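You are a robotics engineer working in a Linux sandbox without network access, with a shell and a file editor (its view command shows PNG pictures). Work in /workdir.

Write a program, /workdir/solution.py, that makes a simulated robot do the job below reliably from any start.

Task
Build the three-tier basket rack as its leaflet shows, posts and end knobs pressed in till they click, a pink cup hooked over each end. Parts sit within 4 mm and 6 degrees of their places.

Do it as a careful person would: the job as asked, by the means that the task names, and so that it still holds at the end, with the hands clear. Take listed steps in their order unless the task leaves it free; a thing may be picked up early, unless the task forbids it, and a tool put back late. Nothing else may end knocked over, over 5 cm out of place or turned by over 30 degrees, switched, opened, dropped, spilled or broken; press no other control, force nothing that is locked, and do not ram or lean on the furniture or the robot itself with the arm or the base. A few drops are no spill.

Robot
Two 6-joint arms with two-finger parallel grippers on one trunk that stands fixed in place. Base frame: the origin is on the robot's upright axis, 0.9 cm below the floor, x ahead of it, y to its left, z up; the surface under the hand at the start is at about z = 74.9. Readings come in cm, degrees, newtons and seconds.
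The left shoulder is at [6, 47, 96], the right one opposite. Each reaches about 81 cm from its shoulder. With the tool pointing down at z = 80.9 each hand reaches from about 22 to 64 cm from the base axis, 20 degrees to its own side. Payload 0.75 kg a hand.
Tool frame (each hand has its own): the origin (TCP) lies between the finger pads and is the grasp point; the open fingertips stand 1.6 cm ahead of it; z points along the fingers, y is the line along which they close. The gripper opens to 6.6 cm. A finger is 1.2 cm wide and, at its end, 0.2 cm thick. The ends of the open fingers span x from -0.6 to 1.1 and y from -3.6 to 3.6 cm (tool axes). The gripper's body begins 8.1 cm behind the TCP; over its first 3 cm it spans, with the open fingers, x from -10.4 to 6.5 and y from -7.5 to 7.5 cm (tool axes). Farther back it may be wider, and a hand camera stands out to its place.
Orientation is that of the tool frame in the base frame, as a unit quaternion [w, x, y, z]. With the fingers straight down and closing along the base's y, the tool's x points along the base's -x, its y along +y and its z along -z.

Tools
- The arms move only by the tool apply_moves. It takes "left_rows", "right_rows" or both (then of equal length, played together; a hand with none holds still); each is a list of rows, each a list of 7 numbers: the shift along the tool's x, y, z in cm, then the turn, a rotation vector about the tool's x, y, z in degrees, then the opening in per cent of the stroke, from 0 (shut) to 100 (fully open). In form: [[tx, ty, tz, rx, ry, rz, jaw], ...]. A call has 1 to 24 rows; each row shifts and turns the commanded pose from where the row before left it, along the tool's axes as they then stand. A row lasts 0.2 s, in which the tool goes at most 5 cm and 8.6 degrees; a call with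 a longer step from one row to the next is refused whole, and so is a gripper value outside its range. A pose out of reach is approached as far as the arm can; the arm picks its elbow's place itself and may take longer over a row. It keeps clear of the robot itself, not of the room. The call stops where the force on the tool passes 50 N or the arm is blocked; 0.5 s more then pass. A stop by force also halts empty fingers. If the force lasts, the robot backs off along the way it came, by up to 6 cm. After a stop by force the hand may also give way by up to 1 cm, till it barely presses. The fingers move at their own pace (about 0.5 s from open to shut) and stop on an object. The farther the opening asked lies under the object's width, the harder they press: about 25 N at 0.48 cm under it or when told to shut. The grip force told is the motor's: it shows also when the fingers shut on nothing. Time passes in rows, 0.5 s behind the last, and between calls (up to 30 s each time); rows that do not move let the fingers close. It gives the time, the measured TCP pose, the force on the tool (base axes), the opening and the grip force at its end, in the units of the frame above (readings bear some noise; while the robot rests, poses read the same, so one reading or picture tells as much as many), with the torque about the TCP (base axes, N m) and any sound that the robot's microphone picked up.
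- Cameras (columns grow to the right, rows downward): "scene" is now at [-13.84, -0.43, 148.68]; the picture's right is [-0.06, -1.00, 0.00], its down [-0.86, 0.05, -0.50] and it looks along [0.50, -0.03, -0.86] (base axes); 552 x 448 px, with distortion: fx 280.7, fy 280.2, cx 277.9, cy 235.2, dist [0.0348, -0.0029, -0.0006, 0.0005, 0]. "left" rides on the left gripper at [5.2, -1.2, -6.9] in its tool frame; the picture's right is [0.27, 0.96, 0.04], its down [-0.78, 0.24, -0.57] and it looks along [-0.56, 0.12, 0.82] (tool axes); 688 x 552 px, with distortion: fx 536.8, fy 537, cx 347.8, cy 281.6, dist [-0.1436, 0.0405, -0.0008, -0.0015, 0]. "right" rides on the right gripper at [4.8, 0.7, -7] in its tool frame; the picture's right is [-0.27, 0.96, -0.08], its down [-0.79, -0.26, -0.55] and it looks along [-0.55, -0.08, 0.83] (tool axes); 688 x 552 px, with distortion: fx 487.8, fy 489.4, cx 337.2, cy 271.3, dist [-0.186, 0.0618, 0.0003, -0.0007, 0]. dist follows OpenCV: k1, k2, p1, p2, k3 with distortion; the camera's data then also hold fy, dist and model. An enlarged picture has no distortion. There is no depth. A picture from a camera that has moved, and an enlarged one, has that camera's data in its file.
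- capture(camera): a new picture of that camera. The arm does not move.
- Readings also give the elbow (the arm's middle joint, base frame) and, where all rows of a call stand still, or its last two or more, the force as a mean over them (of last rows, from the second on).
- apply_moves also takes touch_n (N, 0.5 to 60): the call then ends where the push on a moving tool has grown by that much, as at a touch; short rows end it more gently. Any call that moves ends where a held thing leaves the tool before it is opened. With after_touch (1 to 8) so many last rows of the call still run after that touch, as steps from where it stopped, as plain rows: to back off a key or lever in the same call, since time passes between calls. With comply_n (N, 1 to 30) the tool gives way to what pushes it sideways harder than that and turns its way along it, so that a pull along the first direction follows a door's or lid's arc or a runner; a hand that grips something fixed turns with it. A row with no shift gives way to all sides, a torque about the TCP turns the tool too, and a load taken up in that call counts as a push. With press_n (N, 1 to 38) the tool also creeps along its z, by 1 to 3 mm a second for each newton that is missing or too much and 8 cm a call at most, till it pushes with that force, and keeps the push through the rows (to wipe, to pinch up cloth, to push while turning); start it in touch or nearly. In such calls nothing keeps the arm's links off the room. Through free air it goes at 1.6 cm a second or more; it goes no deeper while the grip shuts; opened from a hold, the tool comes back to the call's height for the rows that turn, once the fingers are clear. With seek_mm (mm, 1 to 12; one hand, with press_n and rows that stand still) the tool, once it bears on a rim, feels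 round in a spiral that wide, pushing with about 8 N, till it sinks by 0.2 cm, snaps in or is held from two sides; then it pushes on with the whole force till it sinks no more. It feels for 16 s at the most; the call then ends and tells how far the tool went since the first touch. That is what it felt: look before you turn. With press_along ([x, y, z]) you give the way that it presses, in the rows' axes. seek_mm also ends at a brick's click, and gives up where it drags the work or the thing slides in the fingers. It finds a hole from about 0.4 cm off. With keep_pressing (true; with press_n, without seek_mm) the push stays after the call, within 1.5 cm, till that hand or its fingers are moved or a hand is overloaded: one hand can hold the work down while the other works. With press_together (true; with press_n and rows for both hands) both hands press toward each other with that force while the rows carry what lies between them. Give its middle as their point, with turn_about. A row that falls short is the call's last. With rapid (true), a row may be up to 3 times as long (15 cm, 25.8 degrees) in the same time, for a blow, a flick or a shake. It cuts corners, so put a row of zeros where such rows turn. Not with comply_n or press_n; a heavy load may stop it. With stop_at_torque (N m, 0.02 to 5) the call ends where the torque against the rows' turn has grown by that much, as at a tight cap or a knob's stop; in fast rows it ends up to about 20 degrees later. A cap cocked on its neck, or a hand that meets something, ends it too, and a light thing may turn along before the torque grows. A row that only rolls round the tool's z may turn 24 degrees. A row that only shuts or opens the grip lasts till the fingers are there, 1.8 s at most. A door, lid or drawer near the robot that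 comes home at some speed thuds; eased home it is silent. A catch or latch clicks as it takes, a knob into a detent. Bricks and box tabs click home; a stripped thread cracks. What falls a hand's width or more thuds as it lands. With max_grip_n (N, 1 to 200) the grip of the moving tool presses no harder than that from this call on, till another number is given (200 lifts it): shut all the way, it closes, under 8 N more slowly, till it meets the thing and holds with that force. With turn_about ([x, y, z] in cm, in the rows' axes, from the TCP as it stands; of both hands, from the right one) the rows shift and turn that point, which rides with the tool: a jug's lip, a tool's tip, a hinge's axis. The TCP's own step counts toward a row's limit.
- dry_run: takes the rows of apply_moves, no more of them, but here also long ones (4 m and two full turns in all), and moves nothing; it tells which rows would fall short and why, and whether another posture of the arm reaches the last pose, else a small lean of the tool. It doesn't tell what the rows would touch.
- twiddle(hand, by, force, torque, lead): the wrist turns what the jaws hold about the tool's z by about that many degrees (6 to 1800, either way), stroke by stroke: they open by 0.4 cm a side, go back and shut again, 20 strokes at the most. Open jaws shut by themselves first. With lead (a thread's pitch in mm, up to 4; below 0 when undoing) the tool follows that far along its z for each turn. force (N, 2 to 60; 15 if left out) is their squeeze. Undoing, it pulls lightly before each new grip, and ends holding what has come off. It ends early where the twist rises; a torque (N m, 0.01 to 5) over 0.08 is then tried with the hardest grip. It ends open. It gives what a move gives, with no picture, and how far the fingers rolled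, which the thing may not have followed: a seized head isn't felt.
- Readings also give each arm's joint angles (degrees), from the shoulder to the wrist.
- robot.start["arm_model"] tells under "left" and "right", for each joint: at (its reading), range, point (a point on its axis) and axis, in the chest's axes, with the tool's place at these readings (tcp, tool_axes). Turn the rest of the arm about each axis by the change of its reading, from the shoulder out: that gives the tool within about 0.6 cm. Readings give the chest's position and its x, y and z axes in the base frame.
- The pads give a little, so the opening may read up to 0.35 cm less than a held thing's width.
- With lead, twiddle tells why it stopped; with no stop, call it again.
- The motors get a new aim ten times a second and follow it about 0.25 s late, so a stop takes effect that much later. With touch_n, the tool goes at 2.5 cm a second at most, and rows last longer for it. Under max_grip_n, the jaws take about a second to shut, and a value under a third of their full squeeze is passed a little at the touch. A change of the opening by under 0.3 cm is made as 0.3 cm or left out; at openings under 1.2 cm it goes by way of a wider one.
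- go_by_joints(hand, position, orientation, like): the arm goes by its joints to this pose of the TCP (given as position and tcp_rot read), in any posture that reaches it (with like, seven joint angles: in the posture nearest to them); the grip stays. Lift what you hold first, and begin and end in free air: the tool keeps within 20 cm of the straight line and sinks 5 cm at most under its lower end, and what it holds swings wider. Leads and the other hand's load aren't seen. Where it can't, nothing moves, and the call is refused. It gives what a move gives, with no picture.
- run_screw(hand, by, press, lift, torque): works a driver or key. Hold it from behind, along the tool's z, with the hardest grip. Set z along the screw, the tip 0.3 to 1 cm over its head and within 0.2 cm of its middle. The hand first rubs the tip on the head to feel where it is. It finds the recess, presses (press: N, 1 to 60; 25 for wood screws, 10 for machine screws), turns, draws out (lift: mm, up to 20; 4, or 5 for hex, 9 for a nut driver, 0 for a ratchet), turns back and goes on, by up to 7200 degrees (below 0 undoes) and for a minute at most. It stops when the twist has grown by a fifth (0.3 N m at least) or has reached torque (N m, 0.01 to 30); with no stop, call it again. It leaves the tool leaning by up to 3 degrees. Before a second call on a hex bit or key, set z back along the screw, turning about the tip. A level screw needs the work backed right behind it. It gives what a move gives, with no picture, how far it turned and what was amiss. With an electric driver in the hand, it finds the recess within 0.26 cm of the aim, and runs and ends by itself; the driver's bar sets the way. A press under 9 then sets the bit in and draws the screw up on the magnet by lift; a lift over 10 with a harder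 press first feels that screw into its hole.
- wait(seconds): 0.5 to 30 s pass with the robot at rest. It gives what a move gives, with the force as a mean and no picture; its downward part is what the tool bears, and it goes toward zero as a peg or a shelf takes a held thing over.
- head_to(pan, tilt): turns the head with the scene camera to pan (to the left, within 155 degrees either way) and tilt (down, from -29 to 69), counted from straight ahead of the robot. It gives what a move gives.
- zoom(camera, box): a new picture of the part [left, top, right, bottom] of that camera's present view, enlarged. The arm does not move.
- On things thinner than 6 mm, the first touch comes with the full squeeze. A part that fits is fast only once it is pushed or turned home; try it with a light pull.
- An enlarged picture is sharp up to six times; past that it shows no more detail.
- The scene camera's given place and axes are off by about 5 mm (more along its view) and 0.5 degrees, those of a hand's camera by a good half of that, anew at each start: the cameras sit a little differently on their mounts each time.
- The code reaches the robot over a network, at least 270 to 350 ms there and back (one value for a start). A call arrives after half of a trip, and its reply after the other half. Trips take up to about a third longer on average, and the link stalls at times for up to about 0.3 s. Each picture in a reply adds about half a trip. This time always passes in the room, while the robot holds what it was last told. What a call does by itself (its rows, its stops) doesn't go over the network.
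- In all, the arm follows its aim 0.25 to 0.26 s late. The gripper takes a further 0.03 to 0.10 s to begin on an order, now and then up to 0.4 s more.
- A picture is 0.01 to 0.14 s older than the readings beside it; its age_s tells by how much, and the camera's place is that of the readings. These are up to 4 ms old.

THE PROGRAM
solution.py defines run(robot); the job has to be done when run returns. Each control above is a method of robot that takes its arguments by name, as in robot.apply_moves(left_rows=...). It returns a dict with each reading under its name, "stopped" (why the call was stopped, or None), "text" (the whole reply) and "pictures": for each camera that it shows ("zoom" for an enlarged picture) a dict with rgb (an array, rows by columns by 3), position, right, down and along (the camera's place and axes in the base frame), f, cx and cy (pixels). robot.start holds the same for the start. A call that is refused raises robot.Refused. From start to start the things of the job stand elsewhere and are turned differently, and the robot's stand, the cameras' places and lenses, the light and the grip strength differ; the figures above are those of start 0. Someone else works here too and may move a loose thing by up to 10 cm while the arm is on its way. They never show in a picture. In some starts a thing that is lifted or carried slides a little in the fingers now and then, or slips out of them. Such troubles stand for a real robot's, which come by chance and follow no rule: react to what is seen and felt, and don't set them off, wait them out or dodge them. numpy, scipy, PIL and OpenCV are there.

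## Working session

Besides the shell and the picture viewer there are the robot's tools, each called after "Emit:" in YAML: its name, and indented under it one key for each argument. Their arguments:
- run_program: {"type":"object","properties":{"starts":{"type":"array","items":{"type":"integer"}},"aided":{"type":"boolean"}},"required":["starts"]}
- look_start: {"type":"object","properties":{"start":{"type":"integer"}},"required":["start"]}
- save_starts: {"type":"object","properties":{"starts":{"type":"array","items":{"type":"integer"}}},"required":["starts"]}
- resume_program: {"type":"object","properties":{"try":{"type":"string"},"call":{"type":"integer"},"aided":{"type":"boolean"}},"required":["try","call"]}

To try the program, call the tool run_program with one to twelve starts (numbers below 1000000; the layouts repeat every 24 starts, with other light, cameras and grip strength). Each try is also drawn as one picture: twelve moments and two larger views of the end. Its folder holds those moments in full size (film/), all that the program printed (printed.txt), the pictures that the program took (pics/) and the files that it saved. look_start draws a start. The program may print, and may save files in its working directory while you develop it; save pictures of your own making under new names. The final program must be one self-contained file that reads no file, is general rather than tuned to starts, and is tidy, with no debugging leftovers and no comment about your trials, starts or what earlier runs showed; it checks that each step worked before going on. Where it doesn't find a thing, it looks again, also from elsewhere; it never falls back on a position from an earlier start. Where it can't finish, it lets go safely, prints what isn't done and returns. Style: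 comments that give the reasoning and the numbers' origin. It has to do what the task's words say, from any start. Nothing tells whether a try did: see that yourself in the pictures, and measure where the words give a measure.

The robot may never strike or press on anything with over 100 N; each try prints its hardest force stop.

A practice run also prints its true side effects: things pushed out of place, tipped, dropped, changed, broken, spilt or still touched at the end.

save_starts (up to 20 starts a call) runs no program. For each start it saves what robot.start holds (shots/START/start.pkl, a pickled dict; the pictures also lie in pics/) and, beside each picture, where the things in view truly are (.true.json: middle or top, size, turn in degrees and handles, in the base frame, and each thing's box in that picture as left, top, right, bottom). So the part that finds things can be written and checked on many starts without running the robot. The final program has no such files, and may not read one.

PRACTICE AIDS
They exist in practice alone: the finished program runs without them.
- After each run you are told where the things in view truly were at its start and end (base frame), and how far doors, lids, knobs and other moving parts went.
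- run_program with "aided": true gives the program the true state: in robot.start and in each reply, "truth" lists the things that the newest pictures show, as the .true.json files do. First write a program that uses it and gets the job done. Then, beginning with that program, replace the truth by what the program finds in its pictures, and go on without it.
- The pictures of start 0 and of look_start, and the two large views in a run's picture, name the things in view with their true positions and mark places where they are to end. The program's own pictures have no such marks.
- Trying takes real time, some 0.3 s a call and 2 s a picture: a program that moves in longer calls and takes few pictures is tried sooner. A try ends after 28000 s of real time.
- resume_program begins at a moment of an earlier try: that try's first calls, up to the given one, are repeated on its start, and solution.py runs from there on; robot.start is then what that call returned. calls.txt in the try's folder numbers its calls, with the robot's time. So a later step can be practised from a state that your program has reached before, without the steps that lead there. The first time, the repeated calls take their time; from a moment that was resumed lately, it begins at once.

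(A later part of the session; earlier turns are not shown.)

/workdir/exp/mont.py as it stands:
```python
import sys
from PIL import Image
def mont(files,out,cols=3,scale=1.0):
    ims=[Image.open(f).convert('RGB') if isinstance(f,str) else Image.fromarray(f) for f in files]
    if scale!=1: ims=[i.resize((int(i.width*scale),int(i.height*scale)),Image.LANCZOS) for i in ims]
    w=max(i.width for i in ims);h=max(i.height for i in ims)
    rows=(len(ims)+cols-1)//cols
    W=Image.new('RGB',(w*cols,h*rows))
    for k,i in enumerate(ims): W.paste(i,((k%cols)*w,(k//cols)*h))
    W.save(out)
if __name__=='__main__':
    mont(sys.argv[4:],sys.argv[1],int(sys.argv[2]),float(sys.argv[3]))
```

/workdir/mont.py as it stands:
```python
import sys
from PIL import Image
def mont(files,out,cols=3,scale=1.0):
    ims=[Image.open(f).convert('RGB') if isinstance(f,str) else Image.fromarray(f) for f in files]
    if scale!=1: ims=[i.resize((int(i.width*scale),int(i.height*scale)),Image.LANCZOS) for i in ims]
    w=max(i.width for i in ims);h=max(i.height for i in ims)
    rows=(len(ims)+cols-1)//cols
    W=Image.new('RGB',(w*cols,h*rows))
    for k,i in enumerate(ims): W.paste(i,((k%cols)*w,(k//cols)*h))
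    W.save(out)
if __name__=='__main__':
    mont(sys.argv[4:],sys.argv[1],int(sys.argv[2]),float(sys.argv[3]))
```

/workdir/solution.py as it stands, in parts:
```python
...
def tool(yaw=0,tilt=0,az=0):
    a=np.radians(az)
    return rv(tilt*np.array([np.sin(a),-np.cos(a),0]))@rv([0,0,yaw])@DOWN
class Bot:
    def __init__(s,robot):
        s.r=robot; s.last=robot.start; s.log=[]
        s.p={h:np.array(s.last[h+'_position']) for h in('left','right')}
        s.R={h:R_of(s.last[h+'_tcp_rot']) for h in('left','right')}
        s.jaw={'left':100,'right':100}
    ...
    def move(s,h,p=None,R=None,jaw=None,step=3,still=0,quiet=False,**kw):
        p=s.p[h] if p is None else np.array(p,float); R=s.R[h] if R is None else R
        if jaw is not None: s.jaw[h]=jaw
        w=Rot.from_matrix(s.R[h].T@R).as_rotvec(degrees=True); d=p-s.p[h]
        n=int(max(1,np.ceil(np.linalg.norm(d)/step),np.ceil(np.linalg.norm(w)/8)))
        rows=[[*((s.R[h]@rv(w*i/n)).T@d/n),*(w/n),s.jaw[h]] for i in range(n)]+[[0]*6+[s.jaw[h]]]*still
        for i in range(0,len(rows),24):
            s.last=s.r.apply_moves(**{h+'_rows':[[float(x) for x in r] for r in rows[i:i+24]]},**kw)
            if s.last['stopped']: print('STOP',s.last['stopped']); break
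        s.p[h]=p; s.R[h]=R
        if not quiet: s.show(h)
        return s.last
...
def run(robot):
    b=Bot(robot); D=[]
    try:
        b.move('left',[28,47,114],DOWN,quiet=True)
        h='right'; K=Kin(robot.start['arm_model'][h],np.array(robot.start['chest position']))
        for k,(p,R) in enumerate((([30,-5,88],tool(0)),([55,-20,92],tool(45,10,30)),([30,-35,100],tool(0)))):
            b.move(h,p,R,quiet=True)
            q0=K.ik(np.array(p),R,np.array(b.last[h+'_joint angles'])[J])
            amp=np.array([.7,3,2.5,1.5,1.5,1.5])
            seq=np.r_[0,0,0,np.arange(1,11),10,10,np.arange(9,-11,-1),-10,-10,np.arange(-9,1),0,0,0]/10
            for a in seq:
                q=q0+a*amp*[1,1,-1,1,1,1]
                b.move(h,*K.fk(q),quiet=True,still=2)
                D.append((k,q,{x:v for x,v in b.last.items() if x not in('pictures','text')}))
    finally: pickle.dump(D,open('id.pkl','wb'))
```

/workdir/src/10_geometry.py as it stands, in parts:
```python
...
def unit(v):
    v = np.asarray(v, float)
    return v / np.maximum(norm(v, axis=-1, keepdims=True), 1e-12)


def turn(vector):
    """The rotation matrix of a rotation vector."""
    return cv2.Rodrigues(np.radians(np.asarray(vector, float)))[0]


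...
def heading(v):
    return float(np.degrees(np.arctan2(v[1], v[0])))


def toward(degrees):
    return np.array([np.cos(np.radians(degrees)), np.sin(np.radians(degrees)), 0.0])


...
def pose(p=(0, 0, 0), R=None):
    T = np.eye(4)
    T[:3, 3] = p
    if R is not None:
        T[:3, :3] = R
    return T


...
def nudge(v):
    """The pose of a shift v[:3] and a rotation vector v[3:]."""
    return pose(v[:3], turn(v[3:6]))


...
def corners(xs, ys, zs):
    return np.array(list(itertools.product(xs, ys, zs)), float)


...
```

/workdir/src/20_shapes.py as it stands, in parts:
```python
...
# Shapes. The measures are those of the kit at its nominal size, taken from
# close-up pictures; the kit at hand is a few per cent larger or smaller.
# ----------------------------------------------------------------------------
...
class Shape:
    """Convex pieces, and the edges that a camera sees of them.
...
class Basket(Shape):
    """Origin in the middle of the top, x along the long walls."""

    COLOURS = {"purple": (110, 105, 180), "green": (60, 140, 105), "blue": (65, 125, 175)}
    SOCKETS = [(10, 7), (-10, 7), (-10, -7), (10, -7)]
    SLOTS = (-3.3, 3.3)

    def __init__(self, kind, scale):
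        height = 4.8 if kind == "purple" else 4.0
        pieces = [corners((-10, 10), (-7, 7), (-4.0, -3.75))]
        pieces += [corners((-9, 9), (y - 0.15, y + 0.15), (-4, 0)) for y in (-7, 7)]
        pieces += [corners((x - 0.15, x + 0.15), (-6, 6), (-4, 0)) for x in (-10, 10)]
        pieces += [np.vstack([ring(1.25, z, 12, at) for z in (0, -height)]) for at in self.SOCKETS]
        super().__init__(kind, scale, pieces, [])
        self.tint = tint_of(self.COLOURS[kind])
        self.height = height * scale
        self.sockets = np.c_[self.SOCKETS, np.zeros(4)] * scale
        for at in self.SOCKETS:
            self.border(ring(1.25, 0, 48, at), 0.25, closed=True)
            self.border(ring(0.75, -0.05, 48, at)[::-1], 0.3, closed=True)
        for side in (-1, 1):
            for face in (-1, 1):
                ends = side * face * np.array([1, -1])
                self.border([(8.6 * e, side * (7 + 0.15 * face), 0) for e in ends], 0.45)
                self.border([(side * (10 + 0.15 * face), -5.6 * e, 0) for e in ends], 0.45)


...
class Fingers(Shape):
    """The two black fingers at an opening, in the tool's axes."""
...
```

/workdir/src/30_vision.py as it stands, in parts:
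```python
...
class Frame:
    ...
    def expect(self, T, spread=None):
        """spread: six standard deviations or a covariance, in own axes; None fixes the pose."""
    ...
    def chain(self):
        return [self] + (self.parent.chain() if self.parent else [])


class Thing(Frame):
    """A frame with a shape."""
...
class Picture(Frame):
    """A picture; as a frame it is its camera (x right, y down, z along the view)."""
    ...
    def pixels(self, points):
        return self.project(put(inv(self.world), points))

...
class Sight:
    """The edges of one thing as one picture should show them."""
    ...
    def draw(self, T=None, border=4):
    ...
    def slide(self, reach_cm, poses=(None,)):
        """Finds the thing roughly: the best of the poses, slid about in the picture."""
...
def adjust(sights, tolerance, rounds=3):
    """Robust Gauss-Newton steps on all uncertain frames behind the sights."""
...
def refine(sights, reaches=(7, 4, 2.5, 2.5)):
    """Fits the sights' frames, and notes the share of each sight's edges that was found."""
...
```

View /workdir/pics/a.png

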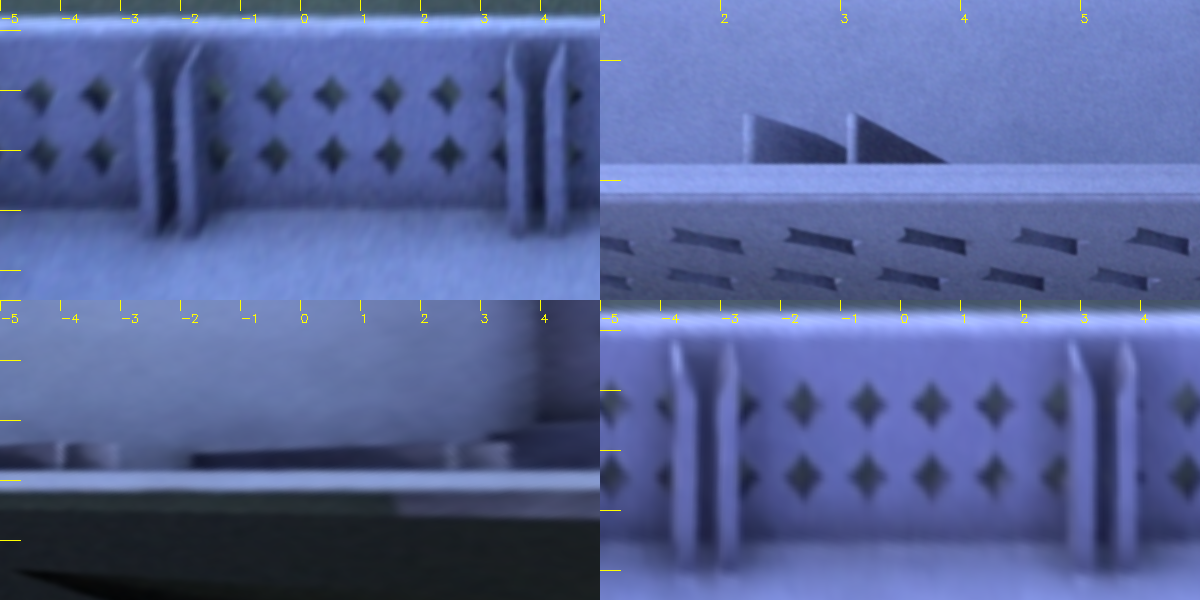

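```bash
cd /workdir; sed -i 's/SLOTS = (-3.3, 3.3)/SLOTS = (-3.33, 3.33)/' src/20_shapes.py
cat >> src/30_vision.py <<'EOF'
def locate(sights, reach_cm, tries=10, enough=0.88):
    """Fits from several first guesses, drawn from the frames' spreads, and keeps the best.

    One fit alone can settle a little way along a wall, where most edges still match.
    """
    frames = list(dict.fromkeys(f for s in sights for f in s.thing.chain() + s.picture.chain() if f.info is not None))
    first = [frame.T.copy() for frame in frames]
    dice = np.random.default_rng(1)
    best = (-np.inf, first)
    for attempt in range(tries):
        for frame, T in zip(frames, first):
            scatter = np.linalg.cholesky(np.linalg.inv(frame.info)) @ dice.normal(size=6)
            frame.T = T @ nudge(scatter * (attempt > 1))
        if attempt:
            for sight in sights:
                sight.slide(reach_cm)
            adjust(sights, 200.0)
        refine(sights, (12, 8, 5, 3) if attempt else (6, 4, 3))
        share = sum(s.support * s.count for s in sights) / (sum(s.count for s in sights) + 10)
        strain = sum(gap(f.prior, f.T) @ f.info @ gap(f.prior, f.T) for f in frames)
        if share - 0.002 * strain > best[0]:
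            best = (share - 0.002 * strain, [frame.T.copy() for frame in frames])
        if best[0] > enough:
            break
    for frame, T in zip(frames, best[1]):
        frame.T = T
    refine(sights, (3, 2.5))


EOF
cat > src/40_arm.py <<'EOF'
# ----------------------------------------------------------------------------
# The robot: its link, its scene camera and its arms.
# ----------------------------------------------------------------------------

STROKE = 6.6
# Lengths and limits (less a margin) of the arm that robot.start["arm_model"] describes.
# Its upper arm is cranked, so the elbow is straight at a reading of CRANK.
UPPER_ARM, FOREARM, HAND, CRANK = 30.59, 30.0, 20.0, 11.31
JOINT_LOW = np.array([-120, -70, 0, -100, 14, -168])
JOINT_HIGH = np.array([120, 66, 160, 100, 120, 168])
# Farther from the shoulder the wrist has so little lever on the elbow that the
# elbow's friction alone reads as a force near the robot's stop at 50 N.
WRIST_REACH = 58.3
DOWN = np.diag([-1.0, 1.0, -1.0])


class Setback(Exception):
    """A step did not work; it may when it is begun anew."""


class Link:
    """The robot, with its latest readings and the sounds heard so far."""

    def __init__(self, robot):
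        self.robot, self.state = robot, robot.start
        self.clicks = 0

    def call(self, name, **arguments):
        try:
            reply = getattr(self.robot, name)(**arguments)
        except self.robot.Refused as refusal:
            raise Setback(f"{name} was refused: {refusal}") from None
        if "left_position" in reply:
            self.state = reply
        self.clicks += reply["text"].count("click")
        return reply

    def zoom(self, camera, view, points):
        """An enlarged picture that holds the points, and is still sharp (6 times at most)."""
        uv = view.pixels(points)
        share = np.clip((np.ptp(uv, axis=0) / view.size).max(), 1 / 6, 0.99)
        half = view.size * share / 2
        centre = np.clip((uv.min(0) + uv.max(0)) / 2, half, view.size - half)
        box = [int(v) for v in np.r_[centre - half, centre + half]]
        picture = Picture(self.call("zoom", camera=camera, box=box)["pictures"]["zoom"])
        picture.parent = view
        picture.expect(pose())
        return picture


class Arm:
    """One arm. Poses are true ones in the world unless they are called readings or aims."""

    def __init__(self, link, side):
        self.link, self.side = link, side
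        start = link.robot.start
        self.sign = 1 if side == "left" else -1
        self.shoulder = np.array(start["arm_model"][side]["point"][1]) + start["chest position"]
        self.aim, self.opening = self.reading(), STROKE
        self.flaws = np.zeros(len(FLAW_SPREAD))
        self.flaws_cov = np.diag(FLAW_SPREAD ** 2)
        self.tool = Thing(Fingers(self.width), self.aim)
        self.camera = Picture(start["pictures"][side])
        self.camera.parent = self.tool
        # The task gives the hand cameras' error as some 3 mm and 0.3 degrees.
        self.camera.expect(inv(self.aim) @ self.camera.T, [0.2, 0.2, 0.3, 0.25, 0.25, 0.3])
        lens = put(self.camera.T, -1.2 * Z)
        self.body = Thing(Shape("hand", 1.0, [
            corners((-3.4, 3.4), (-7.5, 7.5), (-11.1, -8.1)), corners((-10.4, -3), (-2.6, 2.6), (-15.5, -9.5)),
            corners((-3.3, 3.3), (-3.3, 3.3), (-23, -11)), put(self.camera.T, corners((-1, 1), (-1, 1), (-2.2, -0.2)))
        ], []), pose(), parent=self.tool)
        self.body_balls = np.array([[x, y, -9.6, 1.8] for x in (-1.7, 1.7) for y in (-6, -3, 0, 3, 6)]
                                   + [[0, 0, z, 3.4] for z in (-13.5, -17, -20)]
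                                   + [[-7.4, 0, -12.5, 3.4], [*lens, 1.7]])
        self.held = None
        self.refresh()

    # --- readings

    def reading(self):
        w, x, y, z = self.link.state[self.side + "_tcp_rot"]
        return pose(self.link.state[self.side + "_position"], Rotation.from_quat([x, y, z, w]).as_matrix())

    @property
    def width(self):
        return self.link.state[self.side + "_width"]

    def refresh(self):
        """Sets the tool's frame from the newest readings."""
        reading = self.reading()
        effects = self.flaw_effects(reading)
        self.tool.shape = Fingers(self.width)
        self.tool.expect(reading @ nudge(effects @ self.flaws),
                         effects @ self.flaws_cov @ effects.T + np.diag(PLAY ** 2))

    # --- kinematics: waist, shoulder, elbow, forearm roll, wrist pitch, wrist roll

    def stretch(self, T):
        return norm(T[:3, 3] - HAND * T[:3, 2] - self.shoulder)

    def joints(self, T):
        wrist = T[:3, 3] - HAND * T[:3, 2] - self.shoulder
        bend = np.arccos(np.clip((wrist @ wrist - UPPER_ARM ** 2 - FOREARM ** 2) / (2 * UPPER_ARM * FOREARM), -1, 1))
        lean = (np.arctan2(norm(wrist[:2]), wrist[2])
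                - np.arctan2(FOREARM * np.sin(bend), UPPER_ARM + FOREARM * np.cos(bend)))
        M = (turn(Z * heading(wrist)) @ turn(Y * np.degrees(lean + bend))).T @ T[:3, :3]
        hand = np.degrees([np.arctan2(M[1, 2], M[0, 2]), np.arccos(np.clip(M[2, 2], -1, 1)),
                           np.arctan2(M[2, 1], -M[2, 0])])
        return np.r_[heading(wrist), np.degrees(lean) - CRANK, np.degrees(bend) + CRANK, hand]

    def links(self, q):
        """The tool's pose at joint angles q, and a point and the axis of each joint."""
        waist = turn(Z * q[0])
        forearm = waist @ turn(Y * (q[1] + q[2]))
        rolled = forearm @ turn(Z * q[3])
        R = rolled @ turn(Y * q[4]) @ turn(Z * q[5])
        elbow = self.shoulder + UPPER_ARM * (waist @ turn(Y * (q[1] + CRANK)))[:, 2]
        wrist = elbow + FOREARM * forearm[:, 2]
        points = np.array([self.shoulder, self.shoulder, elbow, wrist, wrist, wrist])
        axes = np.array([Z, waist[:, 1], waist[:, 1], forearm[:, 2], rolled[:, 1], R[:, 2]])
        return pose(wrist + HAND * R[:, 2], R), points, axes

    def flaw_effects(self, reading):
        """How each flaw of the arm (see FLAW_SPREAD) moves the tool off its reading, in the tool's axes."""
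        q = self.joints(reading)
        T, points, axes = self.links(q)
        p, R = T[:3, 3], T[:3, :3]
        joint = np.c_[np.radians(np.cross(axes, p - points)), axes]
        lever = (np.cross(p - 12 * R[:, 2] - points, -Z) * axes).sum(1) / [1, 50, 30, 8, 8, 1]
        shifts = np.vstack([np.eye(3), unit(np.diff(points[1:4], axis=0))])
        world = np.vstack([joint, joint * ((q - [-45 * self.sign, 30, 70, 0, 70, 0]) / 60)[:, None],
                           (joint * lever[:, None])[1:5], np.c_[shifts, np.zeros((5, 3))],
                           np.c_[np.radians(np.cross([X, Y], p - self.shoulder)), [X, Y]]])
        return np.c_[np.c_[world[:, :3] @ R, world[:, 3:] @ R].T, np.eye(6)]

    def reading_for(self, T):
        reading = T
        for _ in range(3):
            reading = T @ inv(nudge(self.flaw_effects(reading) @ self.flaws))
        return reading

    def strain(self, T):
        """0 for a pose that the arm takes with ease, up to about 1 at its limits, infinite beyond."""
        if self.stretch(T) > WRIST_REACH + 2:
            return np.inf
        reading = T @ inv(nudge(self.flaw_effects(T) @ self.flaws))
        q = self.joints(reading)
        room = min((q - JOINT_LOW).min() / 15, (JOINT_HIGH - q).min() / 15, (WRIST_REACH - self.stretch(reading)) / 4)
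        return np.inf if room < 0 else max(0.0, 1 - room) ** 2

    # --- motion

    def play(self, aims, opening=None, rest=0, **options):
        """Sends the arm through a list of aims, one row each; rest rows stand still at the end."""
        if opening is not None:
            self.opening = float(np.clip(opening, 0, STROKE))
        aims = list(aims)
        aims += [aims[-1] if aims else self.aim] * rest
        for first in range(0, len(aims), 24):
            part = aims[first:first + 24]
            rows = [[float(v) for v in gap(a, b)] + [100 * self.opening / STROKE]
                    for a, b in zip([self.aim] + part, part)]
            reply = self.link.call("apply_moves", **{self.side + "_rows": rows}, **options)
            self.aim = self.reading() if reply["stopped"] else part[-1]
            self.refresh()
            if reply["stopped"]:
                raise Setback(f"the {self.side} arm was stopped: {reply['stopped']}")

    def line(self, aim, pace=3.0):
        """Aims along the straight line from the present one, at most pace cm apart."""
        step = gap(self.aim, aim)
        count = int(max(norm(step[:3]) / pace, norm(step[3:]) / 8)) + 1
        return [self.aim @ nudge(step * (i + 1) / count) for i in range(count)]

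    def sweep(self, readings, pace=4.0):
        """Aims through the readings, straight in the joints, which keeps within their limits."""
        aims = []
        for a, b in zip(readings, readings[1:]):
            qa, qb = self.joints(a), self.joints(b)
            count = 1
            while True:
                leg = [self.links(qa + (qb - qa) * t)[0] for t in np.linspace(0, 1, count + 1)]
                steps = np.array([gap(c, d) for c, d in zip(leg, leg[1:])])
                excess = max(norm(steps[:, :3], axis=1).max() / pace, norm(steps[:, 3:], axis=1).max() / 8)
                if excess <= 1:
                    break
                count = int(count * excess) + 1
            aims += leg[1:]
        return aims

    def picture(self):
        """A picture from the hand's camera, which hangs on the tool's frame as it is now."""
        picture = Picture(self.link.call("capture", camera=self.side)["pictures"][self.side])
        picture.parent = self.camera
        picture.expect(pose())
        return picture


# What may be off in an arm, and by how much (degrees or cm): each joint's zero and its
# gain per 60 degrees, the sag of four joints, the shoulder's place, the two long links,
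# the lean of the base, and the tool's own pose.
FLAW_SPREAD = np.array([1.5] * 6 + [0.4] * 6 + [0.8] * 4 + [0.4] * 3 + [0.2] * 2 + [0.4] * 2 + [0.5] * 3 + [1.5] * 3)
# What those flaws leave unexplained of the tool's pose.
PLAY = np.array([0.1, 0.1, 0.1, 0.3, 0.3, 0.3])


EOF
cat > exp/devlog.py <<'EOF'


# ---- dev only: record all calls
import pickle as _pk, traceback as _tb
class _Rec:
    def __init__(s,robot):
        s._r=robot; s.start=robot.start; s.Refused=robot.Refused; s.f=open('rec.pkl','wb'); s.n=0; s.dump('start',{},robot.start)
    def dump(s,name,kw,r):
        d=dict(r)
        if d.get('pictures'):
            d['pictures']={k:{**p,'rgb':cv2.imencode('.png',p['rgb'],[cv2.IMWRITE_PNG_COMPRESSION,1])[1]} for k,p in d['pictures'].items()}
        _pk.dump((name,kw,d),s.f); s.f.flush()
    def __getattr__(s,name):
        def f(**kw):
            try: r=getattr(s._r,name)(**kw)
            except s.Refused as e:
                s.dump(name,kw,{'refused':str(e)}); raise
            s.n+=1; s.dump(name,kw,r); return r
        return f
_run=run
def run(robot):
    global REC
    np.set_printoptions(precision=2,suppress=True,linewidth=200)
    REC=_Rec(robot)
    import sys
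    out=sys.stdout; sys.stdout=open('log.txt','w')
    try: _run(REC)
    except Exception: _tb.print_exc(file=sys.stdout); print('CRASH',file=out)
    finally:
        sys.stdout.close(); sys.stdout=out; print(open('log.txt').read()[-160:])
EOF
cat >> exp/core.py <<'EOF'
def load(run):
    out=[];f=open(run+'/rec.pkl','rb')
    while True:
        try: out.append(pickle.load(f))
        except Exception: return out
def data(r):
    p=dict(list(r['pictures'].values())[0] if 'pictures' in r else r); p['rgb']=cv2.imdecode(p['rgb'],1); return p
def full(r):
    r=dict(r)
    if r.get('pictures'): r['pictures']={k:data(p) for k,p in r['pictures'].items()}
    return r
def last(k=1): return sorted(glob.glob('/workdir/runs/*'))[-k]
EOF
cat > exp/e4.py <<'EOF'
def run(robot):
    link=Link(robot); arms=[Arm(link,s) for s in('left','right')]
    for a in arms: a.play(a.sweep([a.aim,pose([28,47*a.sign,114],DOWN)]))
    link.call('head_to',pan=0,tilt=52)
    r=link.call('capture',camera='scene'); head=Picture(r['pictures']['scene'])
    B=[t for t in r['truth'] if 'basket' in t['name']]
    for t in B: link.zoom('scene',head,np.array(t['centre'])+corners((-12,12),(-13,13),(0,3)))
    for x in((18,52),(46,86)):
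        for y in((-56,-16),(-22,18),(12,52)): link.zoom('scene',head,corners(x,y,[77]))
    dice=np.random.default_rng(0)
    for a in arms:
        print(link.call('dry_run',**{a.side+'_rows':[[0,0,0,0,0,0,100],[-80,0,0,0,0,0,100]]})['text'])
        view=unit(np.array([.5,0,1.2])-a.camera.T[:3,3]); P=[]
        while len(P)<32:
            t=B[dice.integers(3)]; R=turn(toward(dice.uniform(0,360))*dice.uniform(0,45))@turn(Z*dice.uniform(-180,180))@DOWN
            T=pose(np.array(t['centre'])+2*Z-R@(a.camera.T[:3,3]+view*dice.uniform(20,45)),R)
            low=(put(T,a.body_balls[:,:3])[:,2]-a.body_balls[:,3]).min()
            if a.strain(T)<.9 and T[2,3]>90 and low>92 and (R@view)[2]<-.55 and put(T,a.body_balls[:,:3])[:,0].max()<62 and abs(T[1,3]+5*-a.sign)<32: P.append(T)
        while P:
            T=min(P,key=lambda T:abs(a.joints(T)-a.joints(a.aim)).max()); P=[x for x in P if x is not T]
            a.play(a.sweep([a.aim,T]),rest=2); a.picture()
        a.play(a.sweep([a.aim,pose([28,47*a.sign,114],DOWN)]))
        print(link.state['time'],link.call('go_by_joints',hand=a.side,position=[28,47*a.sign,114],orientation=[0,0,1,0])['text'])
EOF
cat src/*.py exp/e4.py exp/devlog.py > solution.py
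```

```text
(no output)
```

Emit:
run_program:
  starts: [10,13,16]
  aided: true

```text
start 10: the program ran to its end; ended at 230 s after 149 calls; force stops 0; side effects: none; picture: runs/009_start10/film.png
truly, at the start (base frame, cm): purple rack basket middle [53.9, -0.3, 77.6], turned -86.0 degrees; green rack basket middle [70.4, -26.4, 77.2], turned 7.0 degrees; blue rack basket middle [59.8, 26.1, 77.2], turned 97.0 degrees; yellow divider middle [53.2, -20.3, 77.7], turned -87.0 degrees; yellow divider middle [49.5, -20.5, 77.7], turned -87.0 degrees; yellow divider middle [47.2, -20.8, 77.7], turned -92.0 degrees; yellow divider middle [42.1, -20.9, 77.7], turned 93.0 degrees; pink hanging cup middle [44.4, -34.5, 78.0], turned -176.0 degrees; pink hanging cup middle [52.1, -34.4, 78.0], turned 173.0 degrees; long white post middle [42.3, 14.8, 80.4], turned 0.0 degrees; short grey post middle [41.2, 37.4, 76.2], turned -146.0 degrees; white end knob middle [34.6, 8.2, 75.9], turned -178.0 degrees; long white post middle [46.6, 31.2, 80.4], turned -4.0 degrees; short grey post middle [41.9, 20.1, 79.2], turned -178.0 degrees; white end knob middle [41.6, -4.4, 77.1], turned -80.0 degrees; long white post middle [41.6, 25.5, 80.4], turned -81.0 degrees
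truly, at the end (base frame, cm): purple rack basket middle [53.9, -0.3, 77.6], turned -86.0 degrees; green rack basket middle [70.4, -26.4, 77.2], turned 7.0 degrees; blue rack basket middle [59.8, 26.1, 77.2], turned 97.0 degrees; yellow divider middle [53.2, -20.3, 77.7], turned -87.0 degrees; yellow divider middle [49.5, -20.5, 77.7], turned -87.0 degrees; yellow divider middle [47.2, -20.8, 77.7], turned -92.0 degrees; yellow divider middle [42.1, -20.9, 77.7], turned 93.0 degrees; pink hanging cup middle [44.4, -34.5, 78.0], turned -176.0 degrees; pink hanging cup middle [52.1, -34.4, 78.0], turned 173.0 degrees; long white post middle [42.3, 14.8, 80.4], turned 0.0 degrees; short grey post middle [41.2, 37.4, 76.2], turned -146.0 degrees; white end knob middle [34.6, 8.2, 75.9], turned -178.0 degrees; long white post middle [46.6, 31.2, 80.4], turned -4.0 degrees; short grey post middle [41.9, 20.1, 79.2], turned -178.0 degrees; white end knob middle [41.6, -4.4, 77.1], turned -80.0 degrees; long white post middle [41.6, 25.5, 80.4], turned -81.0 degrees
elbow: [-0.49, -46.99, 125.89]
chest position: [-0.02, -0.01, 96.0]
chest axes: [[1.0, 0.0, 0.0], [0.0, 1.0, 0.0], [0.0, 0.0, 1.0]]
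head pan, tilt: [0.0, 51.9]

start 13: the program ran to its end; ended at 220 s after 147 calls; force stops 0; side effects: none; picture: runs/009_start13/film.png
truly, at the start (base frame, cm): purple rack basket middle [53.3, -12.2, 78.0], turned -76.0 degrees; green rack basket middle [61.0, 15.4, 77.6], turned 91.0 degrees; blue rack basket middle [64.6, -42.8, 77.6], turned -92.0 degrees; yellow divider middle [39.3, -33.6, 78.1], turned 90.0 degrees; yellow divider middle [42.7, -33.6, 78.1], turned 90.0 degrees; yellow divider middle [46.0, -33.6, 78.1], turned 90.0 degrees; yellow divider middle [49.3, -33.6, 78.1], turned 90.0 degrees; pink hanging cup middle [40.1, -49.7, 78.3], turned -166.0 degrees; pink hanging cup middle [46.7, -47.8, 78.3], turned -177.0 degrees; long white post middle [48.6, 12.1, 80.5], turned 49.0 degrees; short grey post middle [49.4, 7.4, 79.5], turned 69.0 degrees; white end knob middle [31.6, 2.1, 75.9], turned -95.0 degrees; long white post middle [43.9, 11.3, 80.5], turned 162.0 degrees; short grey post middle [44.7, 6.6, 79.5], turned -3.0 degrees; white end knob middle [41.1, -14.8, 77.5], turned -131.0 degrees; long white post middle [43.1, 16.1, 80.5], turned -124.0 degrees
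truly, at the end (base frame, cm): purple rack basket middle [53.3, -12.2, 78.0], turned -76.0 degrees; green rack basket middle [61.0, 15.4, 77.6], turned 91.0 degrees; blue rack basket middle [64.6, -42.8, 77.6], turned -92.0 degrees; yellow divider middle [39.3, -33.6, 78.1], turned 90.0 degrees; yellow divider middle [42.7, -33.6, 78.1], turned 90.0 degrees; yellow divider middle [46.0, -33.6, 78.1], turned 90.0 degrees; yellow divider middle [49.3, -33.6, 78.1], turned 90.0 degrees; pink hanging cup middle [40.1, -49.7, 78.3], turned -166.0 degrees; pink hanging cup middle [46.7, -47.8, 78.3], turned -177.0 degrees; long white post middle [48.6, 12.1, 80.5], turned 49.0 degrees; short grey post middle [49.4, 7.4, 79.5], turned 69.0 degrees; white end knob middle [31.6, 2.1, 75.9], turned -95.0 degrees; long white post middle [43.9, 11.3, 80.5], turned 162.0 degrees; short grey post middle [44.7, 6.6, 79.5], turned -3.0 degrees; white end knob middle [41.1, -14.8, 77.5], turned -131.0 degrees; long white post middle [43.1, 16.1, 80.5], turned -124.0 degrees
t_elbow: [-0.71, -47.0, 125.8]
chest position: [-0.01, 0.01, 95.97]
chest axes: [[1.0, 0.0, 0.0], [0.0, 1.0, 0.0], [0.0, 0.0, 1.0]]
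head pan, tilt: [0.0, 52.0]

start 16: the program ran to its end; ended at 218 s after 148 calls; force stops 0; side effects: none; picture: runs/009_start16/film.png
truly, at the start (base frame, cm): purple rack basket middle [55.3, 1.2, 76.4], turned -84.0 degrees; green rack basket middle [73.9, -29.2, 76.0], turned -122.0 degrees; blue rack basket middle [62.6, 29.2, 76.0], turned -83.0 degrees; yellow divider middle [47.8, -15.5, 76.5], turned 12.0 degrees; yellow divider middle [48.5, -19.0, 76.5], turned 12.0 degrees; yellow divider middle [49.2, -22.5, 76.5], turned 12.0 degrees; yellow divider middle [50.0, -26.1, 76.5], turned -168.0 degrees; pink hanging cup middle [47.3, -33.6, 76.7], turned -177.0 degrees; pink hanging cup middle [55.5, -35.8, 76.7], turned 169.0 degrees; long white post middle [48.7, 22.6, 79.1], turned 29.0 degrees; short grey post middle [43.9, 38.4, 75.1], turned 83.0 degrees; white end knob middle [37.0, 14.6, 74.2], turned -141.0 degrees; long white post middle [43.5, 22.7, 79.1], turned 98.0 degrees; short grey post middle [43.6, 27.9, 78.0], turned 117.0 degrees; white end knob middle [44.3, -3.2, 75.9], turned -141.0 degrees; long white post middle [43.4, 17.5, 79.1], turned 171.0 degrees
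truly, at the end (base frame, cm): purple rack basket middle [55.3, 1.2, 76.4], turned -84.0 degrees; green rack basket middle [73.9, -29.2, 76.0], turned -122.0 degrees; blue rack basket middle [62.6, 29.2, 76.0], turned -83.0 degrees; yellow divider middle [47.8, -15.5, 76.5], turned 12.0 degrees; yellow divider middle [48.5, -19.0, 76.5], turned 12.0 degrees; yellow divider middle [49.2, -22.5, 76.5], turned 12.0 degrees; yellow divider middle [50.0, -26.1, 76.5], turned -168.0 degrees; pink hanging cup middle [47.3, -33.6, 76.7], turned -177.0 degrees; pink hanging cup middle [55.5, -35.8, 76.7], turned 169.0 degrees; long white post middle [48.7, 22.6, 79.1], turned 29.0 degrees; short grey post middle [43.9, 38.4, 75.1], turned 83.0 degrees; white end knob middle [37.0, 14.6, 74.2], turned -141.0 degrees; long white post middle [43.5, 22.7, 79.1], turned 98.0 degrees; short grey post middle [43.6, 27.9, 78.0], turned 117.0 degrees; white end knob middle [44.3, -3.2, 75.9], turned -141.0 degrees; long white post middle [43.4, 17.5, 79.1], turned 171.0 degrees
ht_elbow: [-0.6, -47.01, 125.9]
chest position: [-0.0, -0.01, 96.0]
chest axes: [[1.0, 0.0, 0.0], [0.0, 1.0, 0.0], [0.0, 0.0, 1.0]]
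head pan, tilt: [0.0, 51.9]
```

```bash
cd /workdir
grep -v '^left_\|^right_\|^chest\|^head' runs/009_start10/log.txt | cut -c1-400 | head -8
cat > exp/t7.py <<'EOF'
from core import *
class FakeRobot:
    def __init__(s,st): s.start=st
out={}
for run in sorted(glob.glob('runs/009*')):
    L=load(run); link=Link(FakeRobot(full(L[0][2]))); arms={h:Arm(link,h) for h in('left','right')}
    truth=[t for t in L[4][2]['truth'] if 'basket' in t['name']]; s=truth[0]['size'][0]/22.5
    Bs=[Thing(Basket(t['name'].split()[0],s),pose([*t['centre'][:2],t['foot_top_z'][1]],turn(Z*t['yaw'])),[.04,.04,.04,.01,.01,.4]) for t in truth]
    head=Picture(data(L[4][2])); head.expect(head.T,[.5,.5,.8,.5,.5,.5]); S=[]
    for k in range(3):
        p=Picture(data(L[5+k][2])); p.parent=head; p.expect(pose()); S.append(Sight(p,Bs[k]))
    locate(S,2.5); print([x.support for x in S],gap(head.prior,head.T))
    for b in Bs: b.expect(b.T)
    for h,a in arms.items():
        views=[]
        for n,kw,r in L[1:]:
            if 'left_position' in r: st=r
            if n=='capture' and kw['camera']==h:
                p=Picture(data(r)); p.parent=a.camera; p.expect(pose()); views.append((st,p))
        a.tool.expect(a.tool.T); S=[Sight(p,a.tool) for _,p in views[:8]]; locate(S,.8,5); print('mount',gap(a.camera.prior,a.camera.T),np.round([x.support for x in S],2)); a.camera.expect(a.camera.T)
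        M=[]
        for st,p in views:
            link.state=st; a.refresh(); S=[Sight(p,b,[a.tool]) for b in Bs]; S=[x for x in S if x.draw()>60]
            locate(S,2.5,8); rd=a.reading(); H=a.flaw_effects(rd); y=gap(rd,a.tool.T)
            sup=sum(x.support*x.count for x in S)/sum(x.count for x in S)
            Cm=np.linalg.inv(np.linalg.inv(a.tool.cov)-a.tool.info+1e-4*np.eye(6))
            if sup>.6:
                M.append((rd,y,Cm,a.joints(rd),H,y-H@a.flaws,sup,st))
                K=a.flaws_cov@H.T@np.linalg.inv(H@a.flaws_cov@H.T+Cm+np.diag(PLAY**2)); a.flaws=a.flaws+K@(y-H@a.flaws); a.flaws_cov=a.flaws_cov-K@H@a.flaws_cov
        I=np.array([m[5] for m in M]); Rz=np.array([m[1]-m[4]@a.flaws for m in M])
        print(run,h,len(M),'sup',np.percentile([m[6] for m in M],[10,50]),'raw',np.std([m[1] for m in M],0),'\n  innov',np.sqrt((I[6:]**2).mean(0)),'resid',Rz.std(0),'meas',np.median([np.sqrt(np.diag(m[2])) for m in M],0)); print('  ',a.flaws.round(1))
        out[run,h]=M
pickle.dump(out,open('exp/cal.pkl','wb'))
EOF
time python3 exp/t7.py
```

```text
left hand would fall short: row 2 (row 2: joint 5 at its end (1 is at the shoulder); short by 54.8 cm and 0.0 degrees; no clear posture reaches the last pose from here)
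129.0 time: 130.2
right hand would fall short: row 2 (row 2: joint 5 at its end (1 is at the shoulder); short by 54.7 cm and 0.0 degrees; no clear posture reaches the last pose from here)
228.6 time: 229.7
[0.9756637168141593, 0.9889380530973452, 0.922566371681416] [ 0.03  0.01 -1.44 -0.03 -0.07 -0.13]
mount [ 0.06  0.09  0.12 -0.11  0.1  -0.27] [0.79 0.84 0.79 0.96 0.88 0.97 0.99 0.85]
runs/009_start10 left 32 sup [0.89 0.96] raw [0.59 0.49 0.47 2.65 2.77 0.98] 
  innov [0.04 0.04 0.04 0.08 0.13 0.08] resid [0.03 0.02 0.03 0.07 0.07 0.06] meas [0.04 0.04 0.04 0.11 0.1  0.06]
   [ 1.4  0.2  0.  -4.4  1.6  0.3 -0.1  0.  -0.  -0.   0.   0.  -0.  -0.2 -0.   0.1  0.5  0.4  0.1 -0.   0.1 -0.4 -0.1 -0.1 -0.1 -0.2 -0.  -0.   0.3]
mount [ 0.23 -0.07  0.61 -0.14 -0.15  0.22] [0.92 0.83 1.   0.97 0.98 0.84 0.95 0.97]
runs/009_start10 right 32 sup [0.86 0.9 ] raw [0.37 0.37 0.45 1.97 2.31 1.22] 
  innov [0.03 0.05 0.04 0.09 0.13 0.08] resid [0.02 0.03 0.04 0.06 0.09 0.07] meas [0.04 0.05 0.05 0.1  0.1  0.07]
   [-1.4  0.2 -0.3  4.4 -0.2 -0.3  0.  -0.   0.   0.  -0.  -0.   0.  -0.1 -0.   0.  -0.2 -0.4  0.1 -0.1  0.   0.3 -0.1 -0.1  0.  -0.2 -0.1  0.  -0.3]
[1.0, 0.9950980392156863, 1.0] [-0.27  0.4   0.93  0.3   0.01  0.43]
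mount [ 0.1  -0.11 -0.1  -0.03  0.2   0.14] [1.   0.93 0.89 0.94 0.97 0.99 0.99 0.94]
runs/009_start13 left 32 sup [0.9  0.96] raw [0.09 0.08 0.09 0.63 0.53 0.24] 
  innov [0.03 0.02 0.01 0.07 0.06 0.06] resid [0.01 0.01 0.01 0.04 0.05 0.05] meas [0.04 0.05 0.04 0.1  0.1  0.07]
   [-0.2  0.4 -0.5  0.8  0.7 -1.5 -0.  -0.1 -0.1 -0.  -0.  -0.  -0.  -0.1 -0.1  0.   0.  -0.1 -0.  -0.   0.   0.1 -0.1 -0.1 -0.  -0.2  0.1  0.1 -1.5]
mount [-0.19  0.27  0.03 -0.1   0.21  0.33] [1.   1.   1.   0.95 0.98 0.96 0.98 1.  ]
runs/009_start13 right 32 sup [0.93 0.98] raw [0.06 0.08 0.07 0.47 0.46 0.24] 
  innov [0.02 0.02 0.01 0.07 0.06 0.07] resid [0.02 0.01 0.02 0.05 0.04 0.05] meas [0.04 0.05 0.05 0.11 0.11 0.06]
   [-0.3  0.1  0.2  0.9 -0.2  1.  -0.  -0.  -0.   0.   0.  -0.  -0.1 -0.  -0.   0.   0.  -0.   0.  -0.   0.   0.1 -0.2 -0.1  0.  -0.2 -0.1  0.   1. ]
[0.9863636363636363, 0.9795454545454545, 0.9568181818181818] [-0.35  0.05  0.15  0.38 -0.03 -0.26]
mount [ 0.08 -0.14  0.17 -0.13  0.16 -0.39] [0.99 0.96 0.96 0.97 0.99 0.91 0.99 0.98]
runs/009_start16 left 32 sup [0.91 0.98] raw [0.37 0.35 0.37 2.19 2.58 1.04] 
  innov [0.03 0.03 0.03 0.1  0.09 0.08] resid [0.02 0.01 0.02 0.06 0.04 0.05] meas [0.05 0.05 0.05 0.12 0.13 0.07]
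   [-1.1  0.2 -0.1  4.1  0.3 -0.8 -0.1 -0.1  0.  -0.   0.  -0.   0.1 -0.   0.   0.1 -0.  -0.4  0.  -0.   0.1  0.3 -0.2 -0.1 -0.  -0.2  0.   0.  -0.8]
mount [-0.06 -0.29  0.15 -0.03  0.1  -0.1 ] [0.95 0.99 0.98 0.95 0.97 0.93 0.98 0.98]
runs/009_start16 right 32 sup [0.91 0.96] raw [0.56 0.47 0.42 1.87 1.59 0.72] 
  innov [0.03 0.03 0.03 0.09 0.09 0.08] resid [0.02 0.02 0.02 0.05 0.05 0.05] meas [0.03 0.05 0.05 0.1  0.09 0.06]
   [-0.8  0.1 -0.1  2.9  1.4 -0.9 -0.1  0.  -0.  -0.  -0.  -0.   0.1  0.1  0.  -0.   0.6 -0.3  0.1 -0.1  0.   0.2 -0.2 -0.1  0.  -0.2 -0.1 -0.  -0.9]
real	0m15.421s
user	0m15.089s
sys	0m0.444s
```

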